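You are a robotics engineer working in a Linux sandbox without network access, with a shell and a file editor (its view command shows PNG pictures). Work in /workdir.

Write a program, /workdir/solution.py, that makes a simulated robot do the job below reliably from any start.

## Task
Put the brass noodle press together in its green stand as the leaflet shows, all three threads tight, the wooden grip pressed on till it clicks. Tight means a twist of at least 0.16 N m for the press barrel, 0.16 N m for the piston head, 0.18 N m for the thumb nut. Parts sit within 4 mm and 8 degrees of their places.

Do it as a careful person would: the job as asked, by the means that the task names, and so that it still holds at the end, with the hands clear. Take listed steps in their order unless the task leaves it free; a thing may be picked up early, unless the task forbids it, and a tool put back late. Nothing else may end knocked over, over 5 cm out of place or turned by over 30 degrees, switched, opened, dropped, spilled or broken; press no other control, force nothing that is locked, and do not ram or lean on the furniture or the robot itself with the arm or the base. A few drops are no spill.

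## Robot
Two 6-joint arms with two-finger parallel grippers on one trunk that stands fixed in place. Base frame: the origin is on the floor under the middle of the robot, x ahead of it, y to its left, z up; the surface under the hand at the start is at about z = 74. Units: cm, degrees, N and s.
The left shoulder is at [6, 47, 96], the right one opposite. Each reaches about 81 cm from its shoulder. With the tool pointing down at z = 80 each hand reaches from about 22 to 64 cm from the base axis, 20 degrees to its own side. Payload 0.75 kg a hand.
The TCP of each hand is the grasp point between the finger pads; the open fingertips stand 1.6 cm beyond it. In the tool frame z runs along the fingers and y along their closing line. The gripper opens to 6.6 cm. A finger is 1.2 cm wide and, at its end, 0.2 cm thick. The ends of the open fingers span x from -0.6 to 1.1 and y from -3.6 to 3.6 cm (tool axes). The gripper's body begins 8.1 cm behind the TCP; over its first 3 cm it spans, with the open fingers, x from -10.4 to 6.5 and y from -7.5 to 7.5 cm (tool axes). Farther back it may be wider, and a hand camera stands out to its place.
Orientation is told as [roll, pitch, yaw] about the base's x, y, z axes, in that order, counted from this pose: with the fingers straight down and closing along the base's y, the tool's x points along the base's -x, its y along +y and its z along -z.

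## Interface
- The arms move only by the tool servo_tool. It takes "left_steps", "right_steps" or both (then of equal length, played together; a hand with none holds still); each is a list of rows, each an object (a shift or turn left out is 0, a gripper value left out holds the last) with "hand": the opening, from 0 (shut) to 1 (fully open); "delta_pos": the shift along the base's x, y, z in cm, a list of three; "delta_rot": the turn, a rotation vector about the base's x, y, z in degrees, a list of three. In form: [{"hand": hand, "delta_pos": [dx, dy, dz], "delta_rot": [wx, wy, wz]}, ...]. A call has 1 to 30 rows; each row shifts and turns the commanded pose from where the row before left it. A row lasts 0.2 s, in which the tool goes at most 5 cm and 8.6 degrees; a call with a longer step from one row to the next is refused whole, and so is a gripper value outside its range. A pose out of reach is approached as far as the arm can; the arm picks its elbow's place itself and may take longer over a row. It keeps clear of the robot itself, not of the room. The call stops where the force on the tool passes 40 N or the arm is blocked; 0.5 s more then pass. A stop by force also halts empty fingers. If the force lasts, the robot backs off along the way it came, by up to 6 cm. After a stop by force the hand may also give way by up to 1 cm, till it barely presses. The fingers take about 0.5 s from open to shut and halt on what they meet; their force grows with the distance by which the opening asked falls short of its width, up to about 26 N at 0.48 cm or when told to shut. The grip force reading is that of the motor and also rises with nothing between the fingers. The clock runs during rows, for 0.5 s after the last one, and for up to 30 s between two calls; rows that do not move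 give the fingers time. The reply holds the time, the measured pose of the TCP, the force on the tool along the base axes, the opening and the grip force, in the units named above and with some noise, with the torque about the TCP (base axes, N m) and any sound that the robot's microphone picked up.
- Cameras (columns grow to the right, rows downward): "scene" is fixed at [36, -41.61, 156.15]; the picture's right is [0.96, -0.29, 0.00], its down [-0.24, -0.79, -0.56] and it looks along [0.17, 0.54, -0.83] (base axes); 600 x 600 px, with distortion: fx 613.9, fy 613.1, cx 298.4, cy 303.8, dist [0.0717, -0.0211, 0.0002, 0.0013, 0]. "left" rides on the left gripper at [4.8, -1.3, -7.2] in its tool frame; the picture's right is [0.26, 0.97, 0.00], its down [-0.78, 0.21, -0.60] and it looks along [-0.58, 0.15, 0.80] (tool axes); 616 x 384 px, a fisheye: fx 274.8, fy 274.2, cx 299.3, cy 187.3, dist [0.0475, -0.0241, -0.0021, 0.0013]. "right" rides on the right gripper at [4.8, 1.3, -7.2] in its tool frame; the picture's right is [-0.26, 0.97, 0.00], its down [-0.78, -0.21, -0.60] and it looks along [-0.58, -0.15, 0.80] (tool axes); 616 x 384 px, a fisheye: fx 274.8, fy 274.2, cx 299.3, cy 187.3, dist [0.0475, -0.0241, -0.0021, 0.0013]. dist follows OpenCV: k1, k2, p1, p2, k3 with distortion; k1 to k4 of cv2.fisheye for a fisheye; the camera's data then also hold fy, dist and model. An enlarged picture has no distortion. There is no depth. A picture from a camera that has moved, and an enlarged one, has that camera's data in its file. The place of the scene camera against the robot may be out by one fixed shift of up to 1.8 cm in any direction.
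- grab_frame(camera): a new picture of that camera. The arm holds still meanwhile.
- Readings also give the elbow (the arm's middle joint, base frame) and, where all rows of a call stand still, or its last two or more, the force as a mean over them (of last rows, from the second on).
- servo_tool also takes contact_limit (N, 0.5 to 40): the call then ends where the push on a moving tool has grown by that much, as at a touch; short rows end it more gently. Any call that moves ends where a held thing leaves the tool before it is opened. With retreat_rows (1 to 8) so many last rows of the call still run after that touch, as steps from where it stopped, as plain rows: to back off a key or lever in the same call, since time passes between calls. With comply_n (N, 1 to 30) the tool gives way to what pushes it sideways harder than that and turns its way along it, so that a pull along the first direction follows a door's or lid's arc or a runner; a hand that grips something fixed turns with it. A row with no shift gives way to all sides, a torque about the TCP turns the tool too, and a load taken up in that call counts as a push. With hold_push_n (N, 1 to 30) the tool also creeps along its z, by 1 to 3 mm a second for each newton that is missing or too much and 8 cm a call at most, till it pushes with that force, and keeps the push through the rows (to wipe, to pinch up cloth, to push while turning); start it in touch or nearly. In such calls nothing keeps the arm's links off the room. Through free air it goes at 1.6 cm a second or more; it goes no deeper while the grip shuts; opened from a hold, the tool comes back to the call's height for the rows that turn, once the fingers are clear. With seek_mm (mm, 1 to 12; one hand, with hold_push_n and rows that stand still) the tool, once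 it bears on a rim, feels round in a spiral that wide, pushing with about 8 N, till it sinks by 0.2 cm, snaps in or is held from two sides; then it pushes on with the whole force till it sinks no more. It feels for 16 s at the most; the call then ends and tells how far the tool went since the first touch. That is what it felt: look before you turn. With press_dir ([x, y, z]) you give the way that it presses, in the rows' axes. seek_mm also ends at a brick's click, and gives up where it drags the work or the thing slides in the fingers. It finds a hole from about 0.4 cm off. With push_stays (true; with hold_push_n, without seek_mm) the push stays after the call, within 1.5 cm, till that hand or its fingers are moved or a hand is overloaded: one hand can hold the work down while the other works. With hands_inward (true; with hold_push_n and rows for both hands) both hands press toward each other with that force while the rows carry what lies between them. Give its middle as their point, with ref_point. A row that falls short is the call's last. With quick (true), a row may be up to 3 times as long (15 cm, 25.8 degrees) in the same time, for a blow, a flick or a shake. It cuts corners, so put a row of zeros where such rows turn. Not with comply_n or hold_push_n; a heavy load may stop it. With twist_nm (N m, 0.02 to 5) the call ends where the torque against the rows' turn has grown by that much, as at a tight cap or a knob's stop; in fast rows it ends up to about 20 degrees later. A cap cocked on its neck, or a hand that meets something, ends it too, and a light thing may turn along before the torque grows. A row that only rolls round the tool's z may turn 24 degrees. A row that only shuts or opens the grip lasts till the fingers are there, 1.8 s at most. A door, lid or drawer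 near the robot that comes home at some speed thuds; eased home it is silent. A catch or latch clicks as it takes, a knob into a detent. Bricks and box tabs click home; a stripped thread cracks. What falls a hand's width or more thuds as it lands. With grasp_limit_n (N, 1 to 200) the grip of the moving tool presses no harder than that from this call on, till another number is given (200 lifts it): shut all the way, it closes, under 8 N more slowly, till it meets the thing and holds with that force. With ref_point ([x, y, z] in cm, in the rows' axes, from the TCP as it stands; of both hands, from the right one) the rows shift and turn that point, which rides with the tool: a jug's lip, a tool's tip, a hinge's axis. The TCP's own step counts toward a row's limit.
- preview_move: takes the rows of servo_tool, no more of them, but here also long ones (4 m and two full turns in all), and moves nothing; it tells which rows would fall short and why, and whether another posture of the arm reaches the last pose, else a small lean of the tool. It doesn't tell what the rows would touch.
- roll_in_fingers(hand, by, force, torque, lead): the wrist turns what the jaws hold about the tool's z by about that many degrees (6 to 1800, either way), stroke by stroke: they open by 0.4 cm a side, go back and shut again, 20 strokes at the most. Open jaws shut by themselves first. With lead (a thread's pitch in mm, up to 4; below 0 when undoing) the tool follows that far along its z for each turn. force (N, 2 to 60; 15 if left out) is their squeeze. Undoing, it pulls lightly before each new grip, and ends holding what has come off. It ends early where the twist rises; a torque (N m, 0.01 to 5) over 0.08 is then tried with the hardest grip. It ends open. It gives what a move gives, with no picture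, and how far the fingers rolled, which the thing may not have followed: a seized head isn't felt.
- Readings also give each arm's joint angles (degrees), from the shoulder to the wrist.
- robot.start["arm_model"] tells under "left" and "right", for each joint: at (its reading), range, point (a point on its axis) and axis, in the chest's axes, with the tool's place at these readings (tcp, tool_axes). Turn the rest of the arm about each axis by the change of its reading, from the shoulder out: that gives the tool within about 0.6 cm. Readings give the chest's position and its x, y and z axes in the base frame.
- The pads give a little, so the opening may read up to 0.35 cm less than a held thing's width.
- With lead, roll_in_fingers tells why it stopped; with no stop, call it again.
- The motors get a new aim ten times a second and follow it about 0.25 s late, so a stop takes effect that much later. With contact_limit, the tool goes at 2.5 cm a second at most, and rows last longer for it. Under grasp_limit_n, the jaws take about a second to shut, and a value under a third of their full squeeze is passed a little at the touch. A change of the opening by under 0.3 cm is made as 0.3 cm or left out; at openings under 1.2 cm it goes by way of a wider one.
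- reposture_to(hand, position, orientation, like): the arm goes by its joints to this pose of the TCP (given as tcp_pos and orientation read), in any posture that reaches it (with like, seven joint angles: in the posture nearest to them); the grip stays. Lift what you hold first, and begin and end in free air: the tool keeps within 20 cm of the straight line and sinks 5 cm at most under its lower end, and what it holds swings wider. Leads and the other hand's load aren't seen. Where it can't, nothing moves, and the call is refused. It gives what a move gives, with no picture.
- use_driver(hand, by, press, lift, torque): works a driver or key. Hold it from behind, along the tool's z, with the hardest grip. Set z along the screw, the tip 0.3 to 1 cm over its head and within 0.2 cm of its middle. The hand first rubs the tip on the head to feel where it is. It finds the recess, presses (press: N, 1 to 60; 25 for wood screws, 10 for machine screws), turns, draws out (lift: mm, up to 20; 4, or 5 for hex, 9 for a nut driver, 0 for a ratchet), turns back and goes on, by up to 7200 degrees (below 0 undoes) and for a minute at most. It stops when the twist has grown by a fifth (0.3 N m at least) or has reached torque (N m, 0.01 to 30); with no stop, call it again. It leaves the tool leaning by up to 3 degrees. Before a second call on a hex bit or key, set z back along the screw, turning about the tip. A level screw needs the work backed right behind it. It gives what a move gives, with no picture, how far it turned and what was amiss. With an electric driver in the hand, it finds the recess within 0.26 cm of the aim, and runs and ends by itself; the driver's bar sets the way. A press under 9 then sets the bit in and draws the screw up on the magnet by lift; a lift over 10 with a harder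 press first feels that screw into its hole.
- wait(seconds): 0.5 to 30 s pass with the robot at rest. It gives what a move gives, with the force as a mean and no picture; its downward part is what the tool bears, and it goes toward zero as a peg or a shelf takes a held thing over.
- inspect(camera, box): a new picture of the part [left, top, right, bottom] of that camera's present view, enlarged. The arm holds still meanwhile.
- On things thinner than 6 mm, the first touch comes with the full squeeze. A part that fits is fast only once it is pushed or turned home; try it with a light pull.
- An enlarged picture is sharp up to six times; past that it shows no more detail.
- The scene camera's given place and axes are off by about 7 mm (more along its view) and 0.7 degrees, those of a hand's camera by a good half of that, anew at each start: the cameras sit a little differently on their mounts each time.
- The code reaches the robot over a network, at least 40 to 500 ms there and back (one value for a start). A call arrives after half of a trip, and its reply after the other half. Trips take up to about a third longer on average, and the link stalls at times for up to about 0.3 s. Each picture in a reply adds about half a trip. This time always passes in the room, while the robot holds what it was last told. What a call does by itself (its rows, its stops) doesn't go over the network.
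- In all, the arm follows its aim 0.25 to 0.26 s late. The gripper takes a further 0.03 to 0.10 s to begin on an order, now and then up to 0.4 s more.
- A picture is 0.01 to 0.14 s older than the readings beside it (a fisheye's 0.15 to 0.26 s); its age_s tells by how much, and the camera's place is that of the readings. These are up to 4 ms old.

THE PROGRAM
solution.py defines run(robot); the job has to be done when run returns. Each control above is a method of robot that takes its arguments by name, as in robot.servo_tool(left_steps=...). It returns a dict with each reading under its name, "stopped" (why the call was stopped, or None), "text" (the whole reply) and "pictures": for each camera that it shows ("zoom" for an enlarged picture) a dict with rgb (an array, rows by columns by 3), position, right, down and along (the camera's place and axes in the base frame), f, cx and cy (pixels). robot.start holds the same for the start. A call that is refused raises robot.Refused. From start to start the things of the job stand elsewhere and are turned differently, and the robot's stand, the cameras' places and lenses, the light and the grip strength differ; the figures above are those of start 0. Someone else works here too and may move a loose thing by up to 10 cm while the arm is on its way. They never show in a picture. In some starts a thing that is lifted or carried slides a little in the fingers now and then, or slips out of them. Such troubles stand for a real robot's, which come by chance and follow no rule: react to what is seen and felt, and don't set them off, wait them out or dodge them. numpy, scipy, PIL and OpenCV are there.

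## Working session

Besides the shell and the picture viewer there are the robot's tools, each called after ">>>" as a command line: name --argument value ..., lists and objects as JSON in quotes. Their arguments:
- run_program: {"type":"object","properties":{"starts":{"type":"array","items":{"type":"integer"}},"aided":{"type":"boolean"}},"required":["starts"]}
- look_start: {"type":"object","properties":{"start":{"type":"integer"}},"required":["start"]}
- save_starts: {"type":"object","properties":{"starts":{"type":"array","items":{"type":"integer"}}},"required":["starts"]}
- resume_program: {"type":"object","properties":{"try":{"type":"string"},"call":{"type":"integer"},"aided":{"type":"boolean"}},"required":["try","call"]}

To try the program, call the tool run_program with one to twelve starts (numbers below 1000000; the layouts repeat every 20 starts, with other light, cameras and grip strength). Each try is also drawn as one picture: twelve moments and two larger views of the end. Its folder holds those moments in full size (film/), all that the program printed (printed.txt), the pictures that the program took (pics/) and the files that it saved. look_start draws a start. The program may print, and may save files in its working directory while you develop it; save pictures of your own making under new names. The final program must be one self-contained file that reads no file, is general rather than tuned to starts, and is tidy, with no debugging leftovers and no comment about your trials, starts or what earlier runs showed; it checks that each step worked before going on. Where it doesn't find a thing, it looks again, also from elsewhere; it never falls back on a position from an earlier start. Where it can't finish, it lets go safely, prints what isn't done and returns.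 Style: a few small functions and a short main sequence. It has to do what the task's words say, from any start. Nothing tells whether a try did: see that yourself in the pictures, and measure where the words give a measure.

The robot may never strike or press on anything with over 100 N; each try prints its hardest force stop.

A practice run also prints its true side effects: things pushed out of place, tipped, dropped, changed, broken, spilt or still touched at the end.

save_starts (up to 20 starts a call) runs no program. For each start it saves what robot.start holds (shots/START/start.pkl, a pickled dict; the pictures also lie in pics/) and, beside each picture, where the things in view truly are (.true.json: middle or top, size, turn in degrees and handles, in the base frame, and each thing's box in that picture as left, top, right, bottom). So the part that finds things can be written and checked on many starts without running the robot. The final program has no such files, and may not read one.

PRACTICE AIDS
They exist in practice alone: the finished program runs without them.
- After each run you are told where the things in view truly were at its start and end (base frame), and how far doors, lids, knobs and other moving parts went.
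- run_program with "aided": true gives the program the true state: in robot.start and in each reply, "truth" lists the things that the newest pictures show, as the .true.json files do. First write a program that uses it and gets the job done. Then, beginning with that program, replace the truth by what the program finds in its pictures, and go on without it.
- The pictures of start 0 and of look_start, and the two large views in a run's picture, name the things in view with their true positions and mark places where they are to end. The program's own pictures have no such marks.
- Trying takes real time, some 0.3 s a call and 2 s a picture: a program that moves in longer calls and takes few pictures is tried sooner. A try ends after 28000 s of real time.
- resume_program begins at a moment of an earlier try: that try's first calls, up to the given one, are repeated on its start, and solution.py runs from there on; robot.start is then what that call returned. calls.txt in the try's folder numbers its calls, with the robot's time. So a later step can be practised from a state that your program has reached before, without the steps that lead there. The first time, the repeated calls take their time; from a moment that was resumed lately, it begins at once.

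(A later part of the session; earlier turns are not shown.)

```bash
cd /workdir && cat src/f_job.py
```

```text
# ---------------------------------------------------------------- putting parts in place

@dataclass
class Part:
    base: str           # what it goes on
    seat: tuple         # where its foot rests once it is set down, in the axes of that thing
    leans: tuple        # how far the fingers may lean from plumb
    height: float       # how far over its foot they hold it
    back: float         # how far the TCP stays short of its axis
    width: float        # how wide it is there
    drop: float = 0.0   # how far over its seat the fingers have to let it go
    period: int = 5     # it fits again after a turn by so many degrees
    pitch: float = 0.0  # of its thread
    twist: float = 0.0  # N m to which it is screwed down

    @property
    def opening(self):
        return min(self.width + 2.2, 6.6)


PARTS = {
    "ring": Part("stand", (0, 0, 1.4), (25, 35, 43), 1.4, 1.3, 5.76, drop=0.3, period=180),
    "disc": Part("ring", (0, 0, 0.3), (25, 35, 43), 0.2, 1.4, 4.8, drop=1.7),
    "barrel": Part("ring", (0, 0, 1.1), (25, 35, 45), 7.6, 1.0, 4.96, pitch=0.2, twist=0.24),
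    "head": Part("barrel", (0, 0, 6.5), (43, 52), 2.25, 0.4, 5.78, pitch=0.2, twist=0.23),
    "crank": Part("head", (0, 0, 10.1), (43, 35), 1.4, 0.9, 2.26, period=360),
    "washer": Part("head", (0, 0, 11.6), (43, 35), 0.5, 1.0, 2.16, drop=0.5),
    "nut": Part("head", (0, 0, 12.5), (43, 35), 1.3, 0.9, 2.55, pitch=0.1, twist=0.215),
    "grip": Part("crank", (5.2, 0, 0.8), (43, 52), 2.4, 0.6, 2.1),
}


def seat(bench, name, turn=0):
    """The pose of a part that is set down in its place."""
    part = PARTS[name]
    return pose(apply(bench[part.base].pose, part.seat), UP * (bearing(bench["stand"].pose[:, 0]) + turn))


def room(hand, T, points):
    """The least distance between the blocks of a hand at pose T and the given points."""
    points = apply(inv(T), points[norm(points - T[:3, 3], axis=1) < 22])
    return min(block.distance(points).min(initial=9) for block in hand)


def strain(arm, T, part, points):
    """Grows as coming down to a grasp nears the arm's limits or the given points; over 1 it is unsafe."""
    hands = gripper(part.width), gripper(part.opening)
    clear = min(room(hand, raised(T, dz), points) for hand in hands for dz in (0, 2, 5, 9))
    return np.exp(-min(arm.ease(T), arm.ease(raised(T, 5))) / 8) + np.exp(-(clear + 0.3) / 0.5)


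def grasps(bench, name, arm, lean):
    """The ways for an arm to take a part and bring it to its seat: (cost, arm, hand pose, turn in the seat)."""
    part, thing, goal = PARTS[name], bench[name], seat(bench, name)
    points, own = np.vstack([other.outline() for other in bench.others(name)]), thing.outline(1)
    grasp, place = apply(thing.pose, UP * part.height), apply(goal, UP * (part.height + part.drop))
    costs = {swing: strain(arm, leaning(place, lean, arm.facing(place) + swing, part.back), part, points)
             for swing in range(-90, 91, 5)}
    for heading in arm.facing(grasp) + np.arange(-110, 111, 5):
        T = leaning(grasp, lean, heading, part.back)
        cost = strain(arm, T, part, np.vstack([points, own]))
        swing = heading + bearing(goal[:, 0]) - bearing(thing.pose[:, 0]) - arm.facing(place)
        for turn in range(0, 360, part.period):
            yield cost + costs.get(5 * round(wrap(swing + turn) / 5), 9), arm, T, turn


def plan(bench, name):
    """The easiest grasp, by the nearer arm and with the part's usual lean unless that comes hard."""
    arms, options = sorted(bench.arms, key=lambda arm: norm(bench[name].pose[:3, 3] - arm.points[1])), []
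    for arm, lean in product(arms, PARTS[name].leans):
        options += grasps(bench, name, arm, lean)
        cost, *best = min(options, key=lambda option: option[0])
        if cost < 0.7:
            break
    if cost > 2:
        raise Trouble(f"no hand can bring the {name} to its place")
    return best


def locate(bench, name):
    """Looks at a part from above; if it is not where it was last seen, the board is searched anew."""
    for by_hand in (None, False, True):
        if by_hand is not None:
            bench.things.pop(name, None)
            survey(bench, [name], by_hand)
        if name in bench.things:
            arm = overlook(bench, bench[name].pose[:3, 3])
            if bench.look(arm.camera, name, 0.6, 0.3, 0.2, 2):
                return arm
    raise Trouble(f"the {name} is not to be seen")


def find_block(bench, arm):
    """Notes how the block under the washer lies, so that the fingers pass beside it."""
    washer, below = bench["washer"], raised(bench["washer"].pose, -0.8)
    view = arm.camera.view(arm.camera.box(washer.outline(), 2))
    view.screens.append((washer.solids[0], washer.pose))
    grain = view.grain(below)
    turns = [below @ pose(turn=UP * yaw) for yaw in range(0, 180, 3)]
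    bench.things["block"] = Thing("block", max(turns, key=lambda T: view.agrees(grain, SHAPES["block"], T)), 1, 1, 1)


def pick(bench, name):
    """Takes a part in hand; returns the turn that it is to have in its seat."""
    part, thing, (arm, T, turn) = PARTS[name], bench[name], plan(bench, name)
    take_turn(bench, arm).grip(part.opening)
    travel(bench, arm, raised(T, 4))
    for _ in range(2):
        before = thing.pose[:3, 3]
        if not bench.look(arm.camera, name, 0.12, 0.08, 0.15, 0.5):
            raise Trouble(f"the {name} is no longer under the hand")
        T = pose(thing.pose[:3, 3] - before) @ T
        point = apply(T, (0, 0, part.back))
        arm.settle(raised(T, 2), point + 2 * UP, 0.12)
    if arm.lower(T, point) > 1 or abs(arm.grip(0) + 0.1 - part.width) > 0.4:
        raise Trouble(f"the fingers missed the {name}")
    thing.ride(arm)
    return turn


def hand_over_seat(bench, name, turn, height):
    """The hand pose that has the held part plumb at a height over its seat, and the place of its foot then."""
    goal = raised(seat(bench, name, turn), height)
    return goal @ inv(bench[name].local), goal[:3, 3]


def set_down(bench, name, turn):
    """Lines the held part up over its seat by sight and lowers it; tells whether it went in."""
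    part, thing, arm = PARTS[name], bench[name], bench[name].hand
    hover = max(bench[part.base].outline()[:, 2].max() - seat(bench, name)[2, 3], part.drop) + 0.9
    for slack in (1, 0.15):
        if not bench.look(arm.camera, name, 0.25 * slack, 0.25 * slack, 3 * slack, 2 * slack):
            raise Trouble(f"the {name} is not seen in the hand")
        bench.look(arm.camera, part.base, 0.15 * slack, 0.05, 0.2, 2 * slack)
        arm.settle(*hand_over_seat(bench, name, turn, hover), 0.1 if slack == 1 else 0.05)
    arm.lower(*hand_over_seat(bench, name, turn, part.drop))
    bench.look(arm.camera, name, 0.15, 0.2, 2, 1)
    return seated(bench, name, part.drop)


def seated(bench, name, height=0.0):
    T, goal, period = bench[name].pose, raised(seat(bench, name), height), PARTS[name].period
    miss = gap(goal, T)
    return norm(miss[:2]) < 0.35 and miss[2] < 0.3 and tilt_of(T) < 5 and abs(wrap(miss[5], period)) < 5


def press_home(bench, name):
    """Presses the held part down, a little harder with each step, till it is heard to snap on."""
    arm, place = bench[name].hand, seat(bench, name)[:3, 3]
    for _ in range(25):
        miss = place - bench[name].pose[:3, 3]
        arm.shift([*(0.8 * miss[:2]), -0.4])
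        if any(sound in arm.reply["text"] for sound in ("snap", "click")):
            return
    raise Trouble(f"the {name} does not click")


def place(bench, name, turn):
    part, thing, arm = PARTS[name], bench[name], bench[name].hand
    above = bench[part.base].outline()[:, 2].max() - seat(bench, name)[2, 3] + 3
    travel(bench, arm, hand_over_seat(bench, name, turn, above)[0])
    for _ in range(3):
        if set_down(bench, name, turn):
            break
        arm.go(raised(arm.pose, seat(bench, name)[2, 3] + above - thing.pose[2, 3]))
    else:
        raise Trouble(f"the {name} does not go into its place")
    if name == "grip":
        press_home(bench, name)
        arm.go(raised(arm.pose, 0.05))
    thing.ride(None)
    thing.pose = seat(bench, name, turn)
    arm.grip(min(part.width + 1.5, 6.6))
    arm.go(raised(arm.pose, 2.5))
    if not (bench.look(arm.camera, name, 0.15, 0.15, 1, 2) and seated(bench, name)):
        raise Trouble(f"the {name} is not in its place")


def let_go(bench):
    """Leaves both hands empty and clear; a part that is still held goes back to where it was taken from."""
    for thing in bench.things.values():
        if arm := thing.hand:
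            if arm.grip(0) > 1:
                T = thing.origin @ inv(thing.local)
                travel(bench, arm, raised(T, 2))
                arm.settle(raised(T, 1), thing.origin[:3, 3] + UP, 0.15)
                arm.lower(T, thing.origin[:3, 3])
            thing.hand, thing.pose = None, thing.origin
    for arm in bench.arms:
        if arm["opening"] < 6.4:
            arm.grip(min(arm["opening"] + 1.5, 6.6))
        park(bench, arm)
        arm.grip(6.6)


def fit(bench, name):
    """Brings a part to its seat, unless it is there already."""
    arm = locate(bench, name)
    if name == "washer":
        find_block(bench, arm)
    if not seated(bench, name):
        place(bench, name, pick(bench, name))


# ---------------------------------------------------------------- threads

THREAD = 0.62  # how far a threaded part sinks from its seat till it is tight


def plan_strokes(bench, name):
    """The arm, the lean and the run of headings that give the longest safe stroke round a part."""
    part, options = PARTS[name], []
    points = np.vstack([thing.outline() for thing in bench.things.values()])
    axis, hand = apply(bench[name].pose, UP * part.height), gripper(part.opening)
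    points = points[norm(points - axis, axis=1) > part.width / 2 + 1]
    for arm, lean in product(bench.arms, range(30, 51, 4)):
        headings = []
        for heading in arm.facing(axis) + np.arange(55, -56, -5):
            T = leaning(axis, lean, heading, part.back)
            margin = min(arm.ease(T), arm.ease(raised(T, -THREAD)), 20 * room(hand, raised(T, -THREAD), points) - 6)
            headings = headings + [(heading, margin)] if margin > 3 else []
            if len(headings) > 4:
                turns, margins = np.transpose(headings)
                options.append((turns[0] - turns[-1] + min(margins), arm, lean, turns))
    if not options:
        raise Trouble(f"no hand can turn the {name}")
    return max(options, key=lambda option: option[0])[1:]


def arc(part, point, lean, headings, sink=0.0):
    """Hand poses round the upright axis through point. They sink a little, which keeps the work down in its stand."""
    depths = sink * np.minimum((headings[0] - headings) / 20, 1)
    return [leaning(point - UP * depth, lean, heading, part.back) for heading, depth in zip(headings, depths)]


def swing_back(arm, path, point):
    """Swings the open hand back along a stroke, again and with a truer aim if it does not end at its start."""
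    for _ in range(6):
        if not arm.follow(path[::-1]):
            break
        miss = arm.miss(path[0], point)
        arm.sag = arm.sag + 0.6 * (arm.reach(path[0], arm.q) - arm.q)
        if norm(miss[:2]) < 0.25 and abs(miss[2]) < 0.25:
            return
        path = path[:5]
        arm.follow(path[1:])
    raise Trouble("the hand does not come back to the start of its stroke")


def stroke(arm, name, path):
    """Grips a part, turns it along a path and lets go: (degrees turned, whether it met the twist)."""
    part = PARTS[name]
    if abs(arm.grip(0) + 0.1 - part.width) > 0.4:
        raise Trouble(f"the fingers missed the {name}")
    before = arm.pose
    arm.follow(path[1:], twist_nm=part.twist)
    turned, firm = -gap(before, arm.pose)[5], "torque" in str(arm.reply["stopped"])
    arm.grip(part.opening)
    return turned, firm


def sunk(bench, arm, name):
    """Looks how far a part has gone down its thread."""
    if not (bench.look(arm.camera, name, 0.15, 0.2, 0.3) and tilt_of(bench[name].pose) < 5):
        raise Trouble(f"the {name} is not seen upright in its place")
    return seat(bench, name)[2, 3] - bench[name].pose[2, 3]


def tighten(bench, name):
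    """Screws a part down, stroke by stroke, till a second, slow stroke meets the twist as well."""
    part, thing, (arm, lean, headings) = PARTS[name], bench[name], plan_strokes(bench, name)
    take_turn(bench, arm).grip(part.opening)
    travel(bench, arm, arc(part, apply(thing.pose, UP * (part.height + 3)), lean, headings)[0])
    rest = max(THREAD - sunk(bench, arm, name), 0)
    top = apply(thing.pose, UP * part.height)
    rehearsal = arc(part, top + 3 * UP, lean, headings)
    arm.go(*rehearsal)
    swing_back(arm, rehearsal, top + 3 * UP)
    arm.lower(arc(part, top, lean, headings)[0], top)
    point, total, stops = top, 0, 0
    while True:
        way = np.arange(headings[0], headings[-1] - 0.1, -2.5 if stops else -5)
        turned, firm = stroke(arm, name, arc(part, point, lean, way, 0.3))
        total, stops = total + turned, stops + 1 if firm else 0
        if stops == 2 or total > 360 * (2 * rest / part.pitch + 1):
            break
        point = top - UP * min(total / 360 * part.pitch, rest)
        swing_back(arm, arc(part, point, lean, headings[:int(max(turned, 15) / 5) + 2]), point)
    arm.go(raised(arm.pose, 3))
    thing.pose = raised(thing.pose, -rest)
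    if sunk(bench, arm, name) < THREAD / 2 or not stops:
        raise Trouble(f"the {name} is not tight")


# ---------------------------------------------------------------- the job

def attempt(step, bench, name):
    """Does a step, and after a mishap clears the hands and begins it anew."""
    for _ in range(4):
        try:
            return step(bench, name)
        except Trouble as trouble:
            print(f"{trouble}; trying again")
            let_go(bench)
    step(bench, name)


def run(robot):
    bench, to_do = Bench(robot), list(PARTS)
    try:
        seek_stand(bench)
        calibrate(bench)
        survey(bench, PARTS)
        for name, part in PARTS.items():
            attempt(fit, bench, name)
            if part.pitch:
                attempt(tighten, bench, name)
            to_do.remove(name)
    except (Trouble, robot.Refused) as trouble:
        print(f"{trouble}. Not done: {', '.join(to_do)}")
    try:
        let_go(bench)
    except (Trouble, robot.Refused) as trouble:
        print(f"The hands are not clear: {trouble}")
```

```bash
cd /workdir && cat dev/wrap.py dev/y2.py dev/lib.py mk.sh res.sh; cat dev/kp3.py; ls dev
```

```text
# ======== development hooks
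import pickle, time, builtins
np.set_printoptions(precision=2, suppress=True, linewidth=200)
NOTES = open("notes.txt", "w", buffering=1)
def note(*a): print(*a, file=NOTES)
class Log:
    def __init__(s, r): s.r = r; s.start = r.start; s.Refused = r.Refused; s.log = [('start', {}, {k: v for k, v in r.start.items() if k != 'pictures'})]; s.truth = {}; s.last = r.start
    def __getattr__(s, n):
        def f(**k):
            o = getattr(s.r, n)(**k); s.log.append((n, k, {a: b for a, b in o.items() if a != 'pictures'})); s.last = o
            if 'pictures' in o and 'zoom' in o['pictures']: s.pic = {a: b for a, b in o['pictures']['zoom'].items() if a != 'rgb'}
            if o.get('truth'): s.truth = {x['name'].split()[-1]: x for x in o['truth']}
            ex = [l for l in o['text'].split('\n') if l and not l.startswith(('left_', 'right_', 'time_s', 'chest', 'truth')) and 'f, cx and cy' not in l and 'joints allow' not in l]
            if ex and n not in ('grab_frame', 'inspect'): note('   >>', len(s.log) - 1, n, ' | '.join(ex)[:300])
            return o
        return f
LOOKS = []; G = {}
HALF = dict(stand=1.05, ring=.75, disc=.1, barrel=4.2, head=6.45, crank=1.85, washer=.15, nut=.9, grip=2.25)
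def error(bench, name, T=None):
    t = G['robot'].truth.get(name); T = bench[name].pose if T is None else T
    if not t: return None
    S = pose((51.1, 4, 74.9), UP * -90) @ inv(bench['stand'].pose) @ T if G.get('cal') else T
    c = apply(S, UP * HALF[name]); e = c - t['centre']
    if tilt_of(S) < 2: e[2] = S[2, 3] - t['foot_top_z'][0]
    return np.r_[e, wrap(bearing(S[:, 0]) - t['yaw'], 180) if name in ('ring', 'crank', 'stand') else 0, tilt_of(S), t['tilt']]
_refine = refine
def refine(view, thing, T):
    out = _refine(view, thing, T); G['fit'] = (view.pose, view.screens, thing.pose, thing.doubt, T, out); return out
_look = Bench.look
def look(self, camera, name, *slack):
    before = self[name].pose; ok = _look(self, camera, name, *slack); r = G['robot']; T, doubt, match = G['fit'][-1]
    e = error(self, name, T)
    note(f"  look {len(r.log)-1} {camera.name} {name} {'held' if self[name].hand else ''} {ok} m={match:.2f} moved", gap(before, T), 'sd', np.sqrt(doubt.diagonal()[:3]), 'ERR', e)
    LOOKS.append(dict(call=len(r.log) - 1, cam=camera.name, name=name, held=bool(self[name].hand), ok=ok, pic=r.pic, view=G['fit'][0], prior=G['fit'][2], doubt=G['fit'][3], start=G['fit'][4], T=T, match=match,
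        others={t.name: t.pose for t in self.others(name)}, hand=camera.arm.pose if camera.arm else None, opening=float(camera.arm['opening']) if camera.arm else None, q=camera.arm.q if camera.arm else None,
        truth=r.truth.get(name), stand=self['stand'].pose, cal=G.get('cal'), err=e))
    return ok
Bench.look = look
def traced(f, after=None):
    def g(*a, **k):
        r = G['robot']; t0 = time.time(); n0 = len(r.log) - 1
        if len(a) > 1 and isinstance(a[1], str): G['part'] = a[1]
        args = [x if isinstance(x, (str, int, float, bool)) else getattr(x, 'side', '') for x in a]
        note(f"{f.__name__} {args} call {n0} t={r.log[-1][2].get('time_s')}")
        try: out = f(*a, **k)
        except Trouble as e:
            note(f"{f.__name__} TROUBLE {e} call {len(r.log)-1}"); raise
        if after: after(out, *a)
        return out
    return g
def after_cal(out, bench):
    G['cal'] = True
    for a in bench.arms: note('  ', a.side, 'off', a.offset, 'mount', gap(a.camera.given, a.camera.mount))
    note('   stand', gap(pose((51.1, 4, 74.9), UP * -90), bench['stand'].pose))
def after_survey(out, bench, names, *a):
    S = pose((51.1, 4, 74.9), UP * -90) @ inv(bench['stand'].pose)
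    for n in names: note('   found', n, (apply(S, bench[n].pose[:3, 3]), round(bearing((S @ bench[n].pose)[:, 0]))) if n in bench.things else None)
def keep(tag):
    def f(out, bench, *a):
        state = dict(things={n: (t.local, t.doubt, t.hand and t.hand.side, getattr(t, 'origin', None)) for n, t in bench.things.items()}, spots=bench.spots, scene=bench.scene.mount,
            arms={a.side: (a.offset, a.sag, a.aim, a.q, a.camera.given, a.camera.mount, {k: v for k, v in a.reply.items() if k != 'pictures'}) for a in bench.arms})
        pickle.dump(state, open(f"state_{len(G['robot'].log)-1}_{tag}_{a[0] if a and isinstance(a[0], str) else ''}.pkl", 'wb'))
    return f
_calibrate = calibrate; calibrate = traced(calibrate, after_cal); survey = traced(survey, lambda *a: (after_survey(*a), keep('survey')(*a)))
locate = traced(locate); fit = traced(fit, keep('fit')); tighten = traced(tighten, keep('tight')); pick = traced(pick); place = traced(place); set_down = traced(set_down, lambda o, *a: note('   seated', o)); let_go = traced(let_go)
plan = traced(plan, lambda o, *a: note('   plan', o[0].side, 'heading', round(bearing(o[1][:, 2])), 'turn', o[2]))
plan_strokes = traced(plan_strokes, lambda o, *a: note('   strokes', o[0].side, o[1], o[2][[0, -1]]))
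def arm_traced(name, show):
    f = getattr(Arm, name)
    def g(self, *a, **k):
        n0 = len(G['robot'].log); out = f(self, *a, **k); note(f"    {name} {self.side} calls {n0}-{len(G['robot'].log)-1}", *show(self, out, *a, **k)); return out
    setattr(Arm, name, g)
arm_traced('settle', lambda s, o, T, p, w: ('miss', s.miss(T, p), 'rot', gap(s.pose, T)[3:]))
arm_traced('lower', lambda s, o, T, p: ('miss', s.miss(T, p), 'F', s['force']))
arm_traced('grip', lambda s, o, w: (w, '->', o, tr()))
def tr():
    t = G['robot'].truth.get(G.get('part')); return f"TRUE {t['centre']} yaw {t['yaw']} tilt {t['tilt']}" if t else ''
_follow = Arm.follow
def follow(self, path, **k):
    out = _follow(self, path, **k)
    if len(path) > 3 or k: note(f"    swing {len(G['robot'].log)-1} {out} to {bearing(self.pose[:, 2]):.0f}", gap(self.pose, path[-1])[:3], 'T', self['torque'], 'F', self['force'], tr())
    return out
Arm.follow = follow
_send = Arm.send
def send(self, aims, hand=None, **k):
    out = _send(self, aims, hand, **k); SENDS.append((len(G['robot'].log) - 1, self.side, self.aim, self.q, self.sag)); return out
Arm.send = send; SENDS = []
_run = run
def run(robot):
    robot = G['robot'] = Log(robot); t0 = time.time()
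    try: (globals().get('experiment') or _run)(robot)
    finally:
        pickle.dump(robot.log, open('log.pkl', 'wb')); pickle.dump(SENDS, open('sends.pkl', 'wb')); pickle.dump(LOOKS, open('looks.pkl', 'wb')); print('calls', len(robot.log), 'real', round(time.time() - t0))
def restore(robot, path):
    state = pickle.load(open(path, 'rb')); first = pickle.load(open(state_start(path), 'rb'))
    start = robot.start; robot.start = first; bench = Bench(robot); robot.start = start
    bench.spots, bench.scene.mount = state['spots'], state['scene']; G['cal'] = True
    for a in bench.arms: a.offset, a.sag, a.aim, a.q, a.camera.given, a.camera.mount, a.reply = state['arms'][a.side]
    for n, (T, doubt, hand, origin) in state['things'].items():
        t = bench.things[n] = Thing(n, T, 1, 1, 1); t.doubt = doubt; t.origin = origin; t.hand = next((a for a in bench.arms if a.side == hand), None)
    return bench
def state_start(path): return '/workdir/shots/%d/start.pkl' % int(path.split('_start')[1].split('/')[0])

def experiment(robot):
    bench = restore(robot, STATE); left = list(PARTS)[list(PARTS).index(FIRST):]
    try:
        for name in left:
            if not (name == FIRST and SKIP): attempt(fit, bench, name)
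            if PARTS[name].pitch: attempt(tighten, bench, name)
            if name == LAST: break
        let_go(bench)
    except Trouble as trouble: print(trouble)
import pickle,json,time,glob,sys,os,types
exec(''.join(open(f).read() for f in sorted(glob.glob('/workdir/src/*.py'))))
np.set_printoptions(precision=2,suppress=True,linewidth=200)
TRUE=dict(ring=(48.1,20,74.9,-80),disc=(48.1,31,75.9,-90),crank=(47.1,-13.2,74.9,-78),washer=(47.1,-24,75.7,-90),barrel=(61.1,24,74.9,-105),head=(62.1,-13,74.9,-90),nut=(55.1,-24,74.9,-90),grip=(63.1,-24,74.9,-90),stand=(51.1,4,74.9,-90))
TP={k:pose(v[:3],(0,0,v[3])) for k,v in TRUE.items()}
def load(f):
    p=json.load(open(f.replace('.png','.json'))); p['rgb']=cv2.imread(f)[...,::-1].copy(); return p
def draw(v,solids,T,im=None,col=(0,255,255)):
    if im is None: im=np.clip(v.image,0,255).astype(np.uint8)[...,::-1].copy()
    P,n=v.edges(solids,T,v.screens)
    for p in v.pixels(apply(T,P)):
        if abs(p).max()<5000: cv2.circle(im,tuple(np.round(p*16).astype(int)),16,col,-1,cv2.LINE_AA,4)
    return im
def label(im,t):
    cv2.putText(im,t,(4,22),0,.7,(0,0,0),4,cv2.LINE_AA); cv2.putText(im,t,(4,22),0,.7,(255,255,255),1,cv2.LINE_AA); return im
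def mont(ims,cols,size=400,out='/tmp/m.png'):
    ims=[cv2.resize(np.pad(i,((0,max(i.shape[:2])-i.shape[0]),(0,max(i.shape[:2])-i.shape[1]),(0,0))),(size,size),interpolation=cv2.INTER_AREA) for i in ims]; ims+=[ims[0]*0]*(-len(ims)%cols)
    cv2.imwrite(out,np.vstack([np.hstack(ims[i:i+cols]) for i in range(0,len(ims),cols)]))
def fake(n): return types.SimpleNamespace(start=pickle.load(open(f'/workdir/shots/{n}/start.pkl','rb')))
def restore(path):
    state=pickle.load(open(path,'rb')); bench=Bench(fake(int(path.split('_start')[1].split('/')[0])))
    bench.spots, bench.scene.mount = state['spots'], state['scene']
    for a in bench.arms: a.offset, a.sag, a.aim, a.q, a.camera.given, a.camera.mount, a.reply = state['arms'][a.side]
    for n, (T, doubt, hand, origin) in state['things'].items():
        t = bench.things[n] = Thing(n, T, 1, 1, 1); t.doubt = doubt; t.origin = origin; t.hand = next((a for a in bench.arms if a.side == hand), None)
    return bench
#!/bin/sh
# mk.sh [extra files]: builds solution.py from src, with development hooks if any file is named
cd /workdir; cat src/*.py "$@" > solution.py; python3 -m py_compile solution.py
#!/bin/sh
# res.sh statefile first last skipfit
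cd /workdir; echo "STATE,FIRST,LAST,SKIP='/workdir/$1','$2','$3',${4:-0}" > /tmp/cfg.py; ./mk.sh dev/wrap.py /tmp/cfg.py dev/y2.py
exec(open('/workdir/dev/kp.py').read().split("if __name__")[0])
def levers(arm,q):
    """height change (cm per degree) with each joint of: elbow, wrist, TCP, and a point 10 cm along tool x"""
    T,axes,points=np.eye(4),[],[]
    for axis,point,angle in zip(arm.axes,arm.points,q-arm.rest):
        axes.append(T[:3,:3]@axis); points.append(apply(T,point)); turn=pose(point,axis*angle); turn[:3,3]=apply(turn,-point); T=T@turn
    T=T@arm.tool; axes=np.array(axes); points=np.array(points)
    def lv(p,n): return np.cross(axes,p-points)[:,2]*(np.arange(6)<n)/100
    return np.c_[lv(points[2],2),lv(points[4],4),lv(T[:3,3],6),lv(apply(T,(10,0,0)),6)-lv(T[:3,3],6)]
def segment(arm,S,C):
    """joint aims row by row"""
    out=[]
    for s in S:
        A=[]; q=s['q']
        Cs=[]
        for r in s['rows']: C=moved(C,np.r_[r['delta_pos'],r['delta_rot']]); Cs.append(C)
        for Ci in Cs[::-1]:
            q2=arm.ik(Ci,q); q=q2 if q2[2] else q; A.append(q)
        out.append(np.array(A[::-1]))
    return out
def play(aims,p,e0=0):
    e=np.zeros(6)+e0; last=aims[0][0]; out=[]
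    for A in aims:
        for a in A: e=np.clip(e+a-last,-p,p); last=a
        out.append(e)
    return np.array(out)
if __name__=='__main__':
  data={}
  for run in sorted(glob.glob('runs/036*'))+sorted(glob.glob('runs/033*')):
    for side in ('left','right'):
        arm,T0,S=series(run,side)
        n=next((j for j,s in enumerate(S) if s['stop']),len(S))
        C=pose(T0[:3,3]+UP*(0.72 if side=='left' else 1.0)); C[:3,:3]=DOWNWARD
        data[run,side]=(arm.axes,arm.points,T0,S,n,segment(arm,S[:n],C),np.array([levers(arm,s['q']) for s in S]))
  pickle.dump(data,open('/tmp/kp.pkl','wb'))
D.pkl
an1.py
an2.py
an3.py
b_arm_old.py
base0.py
cal2.py
cal3.py
e1.py
e2.py
e3.py
e4.py
e5.py
err.pkl
err1.py
err2.py
fing.py
fr1.py
fr2.py
fr3.py
geo1.py
geo2.py
geo3.py
jl.py
kin0.py
kp.py
kp2.py
kp3.py
kp4.py
kp5.py
kp6.py
lib.py
reach.py
show.py
show1.py
t1.py
t2.py
t3.py
t4.py
t5.py
t6.py
t7.py
t8.py
vis0.py
wrap.py
x0.py
x1.py
x2.py
x3.py
x4.py
x5.py
x6.py
y1.py
y2.py
```

```bash
cd /workdir && cat dev/kp.py dev/kp5.py dev/kp6.py dev/t8.py dev/jl.py; ls runs | tail -20; nproc
```

```text
exec(open('/workdir/dev/lib.py').read())
def series(run,side):
    L=pickle.load(open(run+'/log.pkl','rb')); st=int(run.split('_start')[1])
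    arm=Arm(types.SimpleNamespace(start={**L[0][2],'pictures':fake(0).start['pictures']}),side); out=[]; T0=arm.fk(arm.q)
    for i,(n,k,o) in enumerate(L):
        if n!='servo_tool' or not k.get(side+'_steps'): continue
        arm.take(o); T,J=arm.fk(arm.q,True); J=J.copy(); J[:3]*=180/np.pi/100
        out.append(dict(i=i,rows=k[side+'_steps'],q=arm.q,T=T,tau=J.T@np.r_[arm['force'],arm['torque']],stop=o['stopped'] or ('reach' if 'out of reach' in o['text'] else None),open=float(arm['opening']),F=arm['force']))
    return arm,T0,out
def roll(C,rows):
    for r in rows: C=moved(C,np.r_[r['delta_pos'],r['delta_rot']])
    return C
if __name__=='__main__':
  for run in sys.argv[1:]:
    for side in ('left','right'):
        arm,T0,S=series(glob.glob('runs/'+run)[0],side)
        n=next((j for j,s in enumerate(S) if s['stop']),len(S)); S=S[:n]
        N=pose(T0[:3,3]); N[:3,:3]=DOWNWARD
        def data(x):
            C=moved(T0,x); D=[]
            for s in S: C=roll(C,s['rows']); D.append(arm.ik(C,s['q']))
            return np.array(D)
        keep=np.array([s['q'][2]>40 for s in S]); Q=np.array([s['q'] for s in S]); tau=np.array([s['tau'] for s in S])
        def grav(q):
            T,J=arm.fk(q,True); return np.c_[J[2],arm.fk(q,True,-20)[1][2],np.ones(6)]
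        Gv=np.array([grav(q) for q in Q])
        def fitj(x,show=False):
            D=data(x)-Q; res=[]
            for j in range(6):
                A=np.c_[tau[:,j],Gv[:,j,:2]][keep]; c=np.linalg.lstsq(A,D[keep,j],rcond=None)[0]; r=A@c-D[keep,j]; res.append(r)
                if show: print('   joint',j,'deg/Nm %.3f'%c[0],'grav',c[1:],'rms %.3f'%r.std(),'tau range',np.percentile(tau[keep,j],[3,97]))
            return np.clip(np.concatenate(res),-1,1)
        x=least_squares(fitj,gap(T0,N),diff_step=None,x_scale=1,max_nfev=4,jac='3-point' if 0 else '2-point').x if 0 else None
        x=gap(T0,N)
        for it in range(3):
            r0=fitj(x); Jx=np.array([(fitj(x+e*0.1)-r0)/0.1 for e in np.eye(6)]).T; x=x-np.linalg.lstsq(Jx,r0,rcond=None)[0]
        print(run,side,len(S),'start offset',x,'nominal',gap(T0,N)[3:],'cmd',moved(T0,x)[:3,3]); fitj(x,True)
src=open('/workdir/dev/kp3.py').read(); exec(src[:src.rindex("if __name__")])
P=np.array([0.2,0.8,0.5,0.15,0.2,0.3])
recs=[]
for run in sorted(glob.glob('runs/036*')):
    for side in ('left','right'):
        arm,T0,S=series(run,side)
        cuts=[0]+[j+1 for j,s in enumerate(S) if s['stop']]+[len(S)+1]
        for a,b in zip(cuts,cuts[1:]):
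            seg=S[a:b-1]
            if len(seg)<12: continue
            if a==0: C=pose(T0[:3,3]); C[:3,:3]=DOWNWARD
            else: C=S[a-1]['T']
            C0=C; aims=segment(arm,seg,raised(C,0.85*(a==0)))
            Q=np.array([s['q'] for s in seg]); A=np.array([x[-1] for x in aims])
            M=[]
            for q in A:
                T,J=arm.fk(q,True); B=np.eye(6); B[3:,3:]=T[:3,:3]@C0[:3,:3].T; M.append(np.linalg.pinv(J)@B)
            recs.append(dict(run=run[9:],side=side,first=a==0,stop=None if a==0 else S[a-1]['stop'],Q=Q,A=A,M=np.array(M),e=play(aims,P)/P,Lv=np.array([levers(arm,q) for q in Q]),open=np.array([s['open'] for s in seg]),
               sq=S[a-1]['q'] if a else None, sM=arm.fk(S[a-1]['q'],True)[1] if a else None, sL=levers(arm,S[a-1]['q']) if a else None, calls=[s['i'] for s in seg]))
pickle.dump(recs,open('/tmp/kp5.pkl','wb'))
exec(open('/workdir/dev/lib.py').read())
recs=pickle.load(open('/tmp/kp5.pkl','rb'))
cols={0:[],1:[0,1,2],2:[1,2],3:[2,3],4:[2,3],5:[3]}
off=np.cumsum([0]+[1+len(cols[j]) for j in range(6)]); N=off[-1]
rows=[];rhs=[];ids=[]
for r_i,r in enumerate(recs):
    keep=(r['Q'][:,2]>50)&(r['Q'][:,4]>20)&(r['open']>6.3)
    for i in np.nonzero(keep)[0]:
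        for j in range(6):
            a=np.zeros(N+6*len(recs)); a[off[j]:off[j+1]]=np.r_[r['e'][i,j],r['Lv'][i,j,cols[j]]]
            a[N+6*r_i:N+6*r_i+6]=-r['M'][i,j]
            rows.append(a); rhs.append(r['A'][i,j]-r['Q'][i,j]); ids.append((r_i,j))
A=np.array(rows);b=np.array(rhs);ids=np.array(ids); w=np.ones(len(b))
for it in range(5):
    x=np.linalg.lstsq(np.vstack([A*w[:,None],0.02*np.eye(A.shape[1])]),np.r_[b*w,np.zeros(A.shape[1])],rcond=None)[0]; res=A@x-b; w=1/np.sqrt(1+(res/0.25)**2)
for j in range(6): print(j,x[off[j]:off[j+1]],'mad',np.median(abs(res[ids[:,1]==j])).round(3),'p95',np.percentile(abs(res[ids[:,1]==j]),95).round(2))
for r_i,r in enumerate(recs):
    s=''
    if not r['first']:
        sag=np.array([r['sL'][j,cols[j]]@x[off[j]+1:off[j+1]] for j in range(6)]); s=('sag there',r['sM']@sag)
    print(r['run'],r['side'][0],(ids[:,0]==r_i).sum()//6,r['calls'][0],(r['stop'] or '')[-90:-45],x[N+6*r_i:N+6*r_i+6],s)
exec(open('/workdir/dev/lib.py').read())
b=restore(sorted(glob.glob('runs/033_start11/state_13*survey*'))[-1])
for n in list(PARTS)[2:]:
    t=time.time()
    if n=='washer': b.things['block']=Thing('block',raised(pose(b[n].pose[:3,3]),-0.8),1,1,1)
    for arm in b.arms:
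        for lean in PARTS[n].leans: print('   ',arm.side,lean,round(min(o[0] for o in grasps(b,n,arm,lean)),2))
    t=time.time(); arm,T,turn=plan(b,n); print(n,arm.side,round(180-tilt_of(T)),round(bearing(T[:,2])),turn,round(time.time()-t,1))
    b[n].pose=raised(seat(b,n,turn),-0.6*bool(PARTS[n].pitch))
exec(open('/workdir/dev/lib.py').read())
run=glob.glob('/workdir/runs/'+sys.argv[1]+'*')[0]; side=sys.argv[2]; a,b=int(sys.argv[3]),int(sys.argv[4])
L=pickle.load(open(run+'/log.pkl','rb'))
if len(sys.argv)>5: arm=restore(sys.argv[5]).arms[side=='right']; print('sag',arm.sag,'off',arm.offset)
else: arm=Arm(fake(int(run.split('_start')[1])%20),side)
aim=arm.aim; C=arm.fk(aim)
for i,(n,k,o) in enumerate(L):
    if n!='servo_tool': continue
    rows=k.get(side+'_steps')
    if not rows: continue
    lo=99
    for row in rows:
        C=moved(C,np.r_[row['delta_pos'],row['delta_rot']]); aim=arm.ik(C,aim); lo=min(lo,aim[2])
    arm.take(o)
    if o['stopped']: C=arm.fk(arm.q); aim=arm.q
    if a<=i<=b: print(i,len(rows),round(lo),'q',arm.q,'aim-q',aim-arm.q,'gap',gap(arm.fk(arm.q),C),'F',arm['force'],o['stopped'] or '')
026_start6
027_start6
028_start6
029_start10
030_start11
031_start11
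032_start11
033_start11
033_start12
033_start13
034_start13
035_start13
036_start0
036_start14
036_start15
036_start16
036_start17
036_start2
036_start4
036_start7
2
```

```bash
cd /workdir && cat runs/036*start15*/printed.txt; grep -n "washer" runs/036*start15*/notes.txt | cut -c1-260 | head -50; echo; cat runs/036*start16*/printed.txt; grep -n -A40 "^fit.*washer" runs/036*start16*/notes.txt | cut -c1-260 | head -90
```

```text
the washer is not seen in the hand; trying again
calls 675 real 3094
25:   found washer (array([ 47.07, -25.02,  74.99]), -1)
316:fit ['', 'washer'] call 374 t=None
317:locate ['', 'washer'] call 374 t=None
318:  look 376 right washer  True m=0.64 moved [ 0.11  1.02  0.71  0.03 -0.02 -0.  ] sd [0.05 0.03 0.14] ERR [0.09 0.   0.06 0.   0.28 0.  ]
319:pick ['', 'washer'] call 377 t=None
320:plan ['', 'washer'] call 377 t=None
323:  look 380 right washer  True m=0.57 moved [-0.05 -0.01  0.04  0.01  0.02  0.  ] sd [0.04 0.01 0.03] ERR [ 0.03 -0.01  0.1   0.    0.26  0.  ]
325:  look 384 right washer  True m=0.55 moved [-0.03 -0.02  0.03  0.03  0.03  0.  ] sd [0.04 0.01 0.02] ERR [-0.   -0.03  0.13  0.    0.22  0.  ]
329:place ['', 'washer', 155] call 390 t=1086.5
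330:set_down ['', 'washer', 155] call 391 t=1092.5
331:  look 392 right washer held True m=0.66 moved [-0.01  0.1  -0.05  0.93  1.33 -0.12] sd [0.09 0.03 0.03] ERR [-0.19  0.08 -0.02  0.    3.73  4.  ]
334:  look 403 right washer held False m=0.18 moved [-0.01  0.02 -0.08 -0.04 -0.77  0.01] sd [0.1  0.04 0.03] ERR [-0.14  0.06  0.69  0.    1.24 38.  ]
335:set_down TROUBLE the washer is not seen in the hand call 403
336:place TROUBLE the washer is not seen in the hand call 403
337:fit TROUBLE the washer is not seen in the hand call 403
345:fit ['', 'washer'] call 421 t=1164.8
346:locate ['', 'washer'] call 421 t=1164.8
347:  look 423 right washer  True m=0.62 moved [ 0.36  0.2  -0.02  0.   -0.09  0.  ] sd [0.06 0.03 0.14] ERR [ 0.06 -0.03  0.11  0.    0.29  0.  ]
348:pick ['', 'washer'] call 424 t=None
349:plan ['', 'washer'] call 424 t=None
352:  look 427 right washer  True m=0.58 moved [-0.08  0.01  0.01 -0.01  0.03 -0.  ] sd [0.04 0.02 0.03] ERR [-0.02 -0.02  0.12  0.    0.27  0.  ]
354:  look 431 right washer  True m=0.56 moved [-0.02 -0.01  0.01  0.07  0.08  0.  ] sd [0.04 0.02 0.02] ERR [-0.03 -0.04  0.13  0.    0.17  0.  ]
358:place ['', 'washer', 135] call 437 t=1203.4
359:set_down ['', 'washer', 135] call 438 t=1209.5
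360:  look 439 right washer held True m=0.71 moved [ 0.12  0.15 -0.01  0.16 -0.38 -0.07] sd [0.1  0.04 0.03] ERR [-0.09  0.1   0.01  0.    2.24  2.  ]
363:  look 445 right washer held True m=0.71 moved [ 0.02 -0.02 -0.02 -0.07  0.   -0.05] sd [0.07 0.03 0.02] ERR [-0.17  0.09 -0.01  0.    0.61  0.  ]
367:  look 463 right washer held True m=0.66 moved [ 0.06 -0.02 -0.02 -0.05  0.01  0.03] sd [0.1  0.05 0.03] ERR [-0.04  0.04  0.03  0.    1.12  1.  ]
370:  look 466 right washer  True m=0.61 moved [-0.01  0.01  0.06 -0.13  0.27 -0.  ] sd [0.04 0.02 0.03] ERR [-0.18  0.05  0.07  0.    0.3   0.  ]

the washer does not go into its place; trying again
calls 731 real 2805
302:fit ['', 'washer'] call 376 t=None
303-locate ['', 'washer'] call 376 t=None
304-  look 378 right washer  True m=0.56 moved [-0.06 -0.28  0.72  0.02 -0.01 -0.  ] sd [0.05 0.03 0.14] ERR [-0.08 -0.08 -0.07  0.    0.26  0.  ]
305-pick ['', 'washer'] call 379 t=None
306-plan ['', 'washer'] call 379 t=None
307-   plan right heading -6 turn 130
308-    grip right calls 380-380 4.36 -> 4.33 TRUE [47.1, -24.0, 75.8] yaw -90.0 tilt 0
309-  look 382 right washer  True m=0.62 moved [ 0.05 -0.03  0.11 -0.01  0.09  0.  ] sd [0.03 0.01 0.03] ERR [-0.02 -0.12  0.04  0.    0.19  0.  ]
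310-    settle right calls 383-385 miss [-0.01 -0.03  0.01] rot [ 0.17 -0.42  0.06]
311-  look 386 right washer  True m=0.58 moved [ 0.02 -0.01 -0.02  0.07  0.1  -0.  ] sd [0.04 0.01 0.02] ERR [-0.01 -0.12  0.02  0.    0.07  0.  ]
312-    settle right calls 387-386 miss [ 0.02 -0.02  0.04] rot [ 0.09 -0.35  0.08]
313-    lower right calls 387-391 miss [-0.01 -0.08 -0.05] F [-4.4 -2.9  5.6]
314-    grip right calls 392-392 0 -> 2.05 TRUE [47.1, -23.8, 75.9] yaw -90.0 tilt 7
315-place ['', 'washer', 130] call 392 t=990.4
316-set_down ['', 'washer', 130] call 393 t=996.3
317-  look 394 right washer held True m=0.75 moved [-0.12  0.1   0.11  4.94  4.12 -0.22] sd [0.07 0.02 0.02] ERR [ 0.03 -0.08  0.1   0.    6.97  7.  ]
318-  look 395 right head  True m=0.67 moved [ 0.07 -0.1   0.01  0.01  0.1   0.  ] sd [0.02 0.01 0.02] ERR [ 0.1  -0.04  0.14  0.    0.17  0.  ]
319-    settle right calls 396-401 miss [ 0.03 -0.02  0.03] rot [-0.4   0.28 -1.15]
320-  look 402 right washer held True m=0.78 moved [ 0.01 -0.04 -0.01  0.06  0.18  0.07] sd [0.05 0.01 0.02] ERR [ 0.06 -0.06  0.19  0.    0.48  0.  ]
321-  look 403 right head  True m=0.63 moved [ 0.02 -0.03  0.    0.02  0.01  0.  ] sd [0.02 0.01 0.02] ERR [ 0.12 -0.07  0.14  0.    0.17  0.  ]
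322-    settle right calls 404-403 miss [ 0.04 -0.02  0.07] rot [-0.44  0.09 -1.22]
323-    lower right calls 404-408 miss [-0.05 -0.12 -0.5 ] F [-5.9 -6.5  2.1]
324-  look 409 right washer held True m=0.76 moved [-0.01 -0.03 -0.    0.06  0.17 -0.04] sd [0.07 0.02 0.02] ERR [ 0.14 -0.09  0.14  0.    1.11  1.  ]
325-   seated False
326-set_down ['', 'washer', 130] call 410 t=1026.5
327-  look 411 right washer held True m=0.76 moved [-0.01 -0.02  0.04  0.12 -0.03  0.04] sd [0.07 0.02 0.02] ERR [ 0.05 -0.09  0.15  0.    1.49  1.  ]
328-  look 412 right head  True m=0.37 moved [ 0.23  0.11  0.02 -0.06  0.08  0.  ] sd [0.06 0.04 0.05] ERR [0.36 0.04 0.16 0.   0.07 0.  ]
329-    settle right calls 413-420 miss [0.07 0.06 0.02] rot [-0.22  0.48 -1.11]
330-  look 422 right washer held True m=0.75 moved [ 0.02 -0.03 -0.05 -4.31  4.33 -0.03] sd [0.08 0.02 0.02] ERR [ 0.1  -0.04  0.14  0.    5.54  6.  ]
331-  look 423 right head  True m=0.44 moved [-0.01 -0.02  0.05 -0.13 -0.03  0.  ] sd [0.05 0.02 0.03] ERR [0.35 0.04 0.21 0.   0.11 0.  ]
332-    settle right calls 424-431 miss [-0.06  0.04  0.05] rot [-1.3   1.03 -0.69]
333-    lower right calls 432-435 miss [-0.12 -0.06 -0.75] F [-3.3 -2.9  1.4]
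334-  look 436 right washer held True m=0.76 moved [-0.04 -0.05 -0.01 -3.56  4.09  0.01] sd [0.11 0.02 0.01] ERR [ 0.11 -0.03  0.21  0.    3.05  3.  ]
335-   seated False
336-set_down ['', 'washer', 130] call 437 t=1085.6
337-  look 438 right washer held True m=0.77 moved [-0.04 -0.06  0.03 -0.04  0.15  0.04] sd [0.11 0.02 0.01] ERR [ 0.1  -0.13  0.2   0.    3.25  3.  ]
338-  look 439 right head  True m=0.56 moved [-0.14 -0.08 -0.04  0.01 -0.05 -0.  ] sd [0.1  0.04 0.05] ERR [ 0.2  -0.05  0.17  0.    0.14  0.  ]
339-    settle right calls 440-444 miss [-0.03  0.02  0.07] rot [-1.34  1.5  -1.28]
340-  look 445 right washer held True m=0.73 moved [ 0.01 -0.02 -0.02 -0.07  0.06  0.1 ] sd [0.09 0.02 0.01] ERR [ 0.11 -0.08  0.23  0.    2.03  2.  ]
341-  look 446 right head  True m=0.50 moved [-0.    0.04 -0.02 -0.07  0.07  0.  ] sd [0.06 0.02 0.02] ERR [0.2  0.01 0.15 0.   0.15 0.  ]
342-    settle right calls 447-450 miss [-0.03  0.    0.01] rot [-1.    0.5  -0.93]
--
347:fit TROUBLE the washer does not go into its place call 456
348-let_go [''] call 456 t=1121.6
349-    grip right calls 457-457 0 -> 2.05 TRUE [51.2, 4.2, 98.8] yaw -46.0 tilt 1
350-    settle right calls 459-461 miss [-0.03  0.02  0.02] rot [-0.36  0.48 -0.26]
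351-    lower right calls 462-467 miss [-0.23 -0.08 -0.24] F [ 0.  -1.2 -0.7]
352-    grip left calls 468-468 6.6 -> 6.58 TRUE [47.3, -23.9, 76.0] yaw -88.0 tilt 1
353-    grip right calls 469-469 3.55 -> 3.52 TRUE [47.3, -23.9, 75.8] yaw -88.0 tilt 0
354-    grip right calls 471-471 6.6 -> 6.6 TRUE [47.3, -23.9, 75.8] yaw -88.0 tilt 0
355:fit ['', 'washer'] call 471 t=1156.7
356-locate ['', 'washer'] call 471 t=1156.7
357-  look 473 right washer  True m=0.56 moved [ 0.11  0.14 -0.02  0.02  0.    0.  ] sd [0.05 0.03 0.13] ERR [-0.09 -0.08 -0.    0.    0.06  0.  ]
358-pick ['', 'washer'] call 474 t=None
359-plan ['', 'washer'] call 474 t=None
360-   plan right heading -6 turn 155
361-    grip right calls 475-475 4.36 -> 4.4 TRUE [47.3, -23.9, 75.8] yaw -88.0 tilt 0
362-  look 477 right washer  True m=0.62 moved [ 0.08 -0.04  0.04 -0.02  0.07  0.  ] sd [0.03 0.01 0.03] ERR [-0.01 -0.12  0.04  0.    0.02  0.  ]
363-    settle right calls 478-479 miss [ 0.05  0.1  -0.17] rot [ 0.42 -0.04 -0.24]
364-  look 480 right washer  True m=0.59 moved [ 0.    0.03  0.02  0.04  0.04 -0.  ] sd [0.04 0.01 0.02] ERR [-0.01 -0.09  0.06  0.    0.05  0.  ]
365-    settle right calls 481-481 miss [-0.08 -0.02 -0.  ] rot [ 0.43  0.06 -0.24]
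366-    lower right calls 482-486 miss [-0.06  0.   -0.01] F [-4.7 -3.1  6.2]
367-    grip right calls 487-487 0 -> 2.05 TRUE [47.4, -23.9, 75.9] yaw -88.0 tilt 0
368-place ['', 'washer', 155] call 487 t=1192.6
369-set_down ['', 'washer', 155] call 488 t=1198.5
370-  look 489 right washer held True m=0.72 moved [ 0.07 -0.07 -0.03 -0.16  0.07  0.08] sd [0.08 0.02 0.03] ERR [ 0.06 -0.02  0.14  0.    1.37  2.  ]
371-  look 490 right head  True m=0.68 moved [-0.09  0.04 -0.02  0.17 -0.15 -0.  ] sd [0.02 0.02 0.03] ERR [0.1  0.03 0.13 0.   0.21 0.  ]
372-    settle right calls 491-493 miss [0.03 0.01 0.12] rot [-0.46  0.52 -0.52]
373-  look 494 right washer held True m=0.73 moved [ 0.02 -0.03 -0.03 -0.14 -0.01  0.  ] sd [0.06 0.01 0.02] ERR [ 0.06 -0.01  0.18  0.    0.79  1.  ]
374-  look 495 right head  True m=0.65 moved [ 0.01  0.    0.   -0.04  0.01  0.  ] sd [0.02 0.01 0.02] ERR [0.11 0.04 0.13 0.   0.2  0.  ]
375-    settle right calls 496-499 miss [ 0.03 -0.03 -0.02] rot [-0.4   0.6  -0.45]
376-    lower right calls 500-506 miss [-0.08 -0.06 -0.31] F [-7.4 -8.1  3.1]
377-  look 507 right washer held True m=0.70 moved [-0.02 -0.05  0.01 -0.15  0.04  0.04] sd [0.07 0.02 0.02] ERR [ 0.05 -0.05  0.14  0.    1.13  1.  ]
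378-   seated False
379-set_down ['', 'washer', 155] call 508 t=1234.9
380-  look 509 right washer held True m=0.75 moved [ 0.02 -0.04  0.02 -0.01 -0.01 -0.02] sd [0.08 0.02 0.03] ERR [0.04 0.02 0.13 0.   1.05 1.  ]
381-  look 510 right head  True m=0.61 moved [ 0.   -0.    0.02  0.    0.02  0.  ] sd [0.04 0.03 0.03] ERR [0.11 0.03 0.15 0.   0.18 0.  ]
382-    settle right calls 511-513 miss [0.01 0.03 0.02] rot [-0.66  0.39 -0.03]
383-  look 514 right washer held True m=0.75 moved [ 0.   -0.07 -0.03  0.01 -0.    0.03] sd [0.06 0.01 0.02] ERR [ 0.08 -0.06  0.2   0.    0.83  1.  ]
384-  look 515 right head  True m=0.64 moved [ 0.01 -0.02 -0.03  0.   -0.01  0.  ] sd [0.02 0.02 0.02] ERR [0.12 0.02 0.12 0.   0.19 0.  ]
385-    settle right calls 516-518 miss [0.01 0.01 0.06] rot [-0.55  0.26 -0.09]
386-    lower right calls 519-525 miss [-0.07 -0.09 -0.32] F [1.  1.5 3.8]
387-  look 526 right washer held True m=0.71 moved [-0.01 -0.03 -0.03 -0.13  0.03  0.03] sd [0.07 0.02 0.02] ERR [ 0.05 -0.03  0.21  0.    1.4   1.  ]
388-   seated True
389-    grip right calls 527-527 3.66 -> 3.65 TRUE [51.1, 4.1, 94.5] yaw -51.0 tilt 0
390-  look 529 right washer  True m=0.52 moved [-0.04  0.03  0.08 -0.26 -0.01 -0.  ] sd [0.04 0.01 0.03] ERR [ 0.06 -0.05  0.2   0.    0.44  0.  ]
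391-fit ['', 'nut'] call 529 t=None
392-locate ['', 'nut'] call 529 t=None
393-  look 531 right nut  True m=0.44 moved [ 0.41  0.14 -0.43  0.04  0.03  0.  ] sd [0.04 0.02 0.12] ERR [ 0.18  0.02 -0.64  0.    0.21  0.  ]
394-pick ['', 'nut'] call 531 t=None
```

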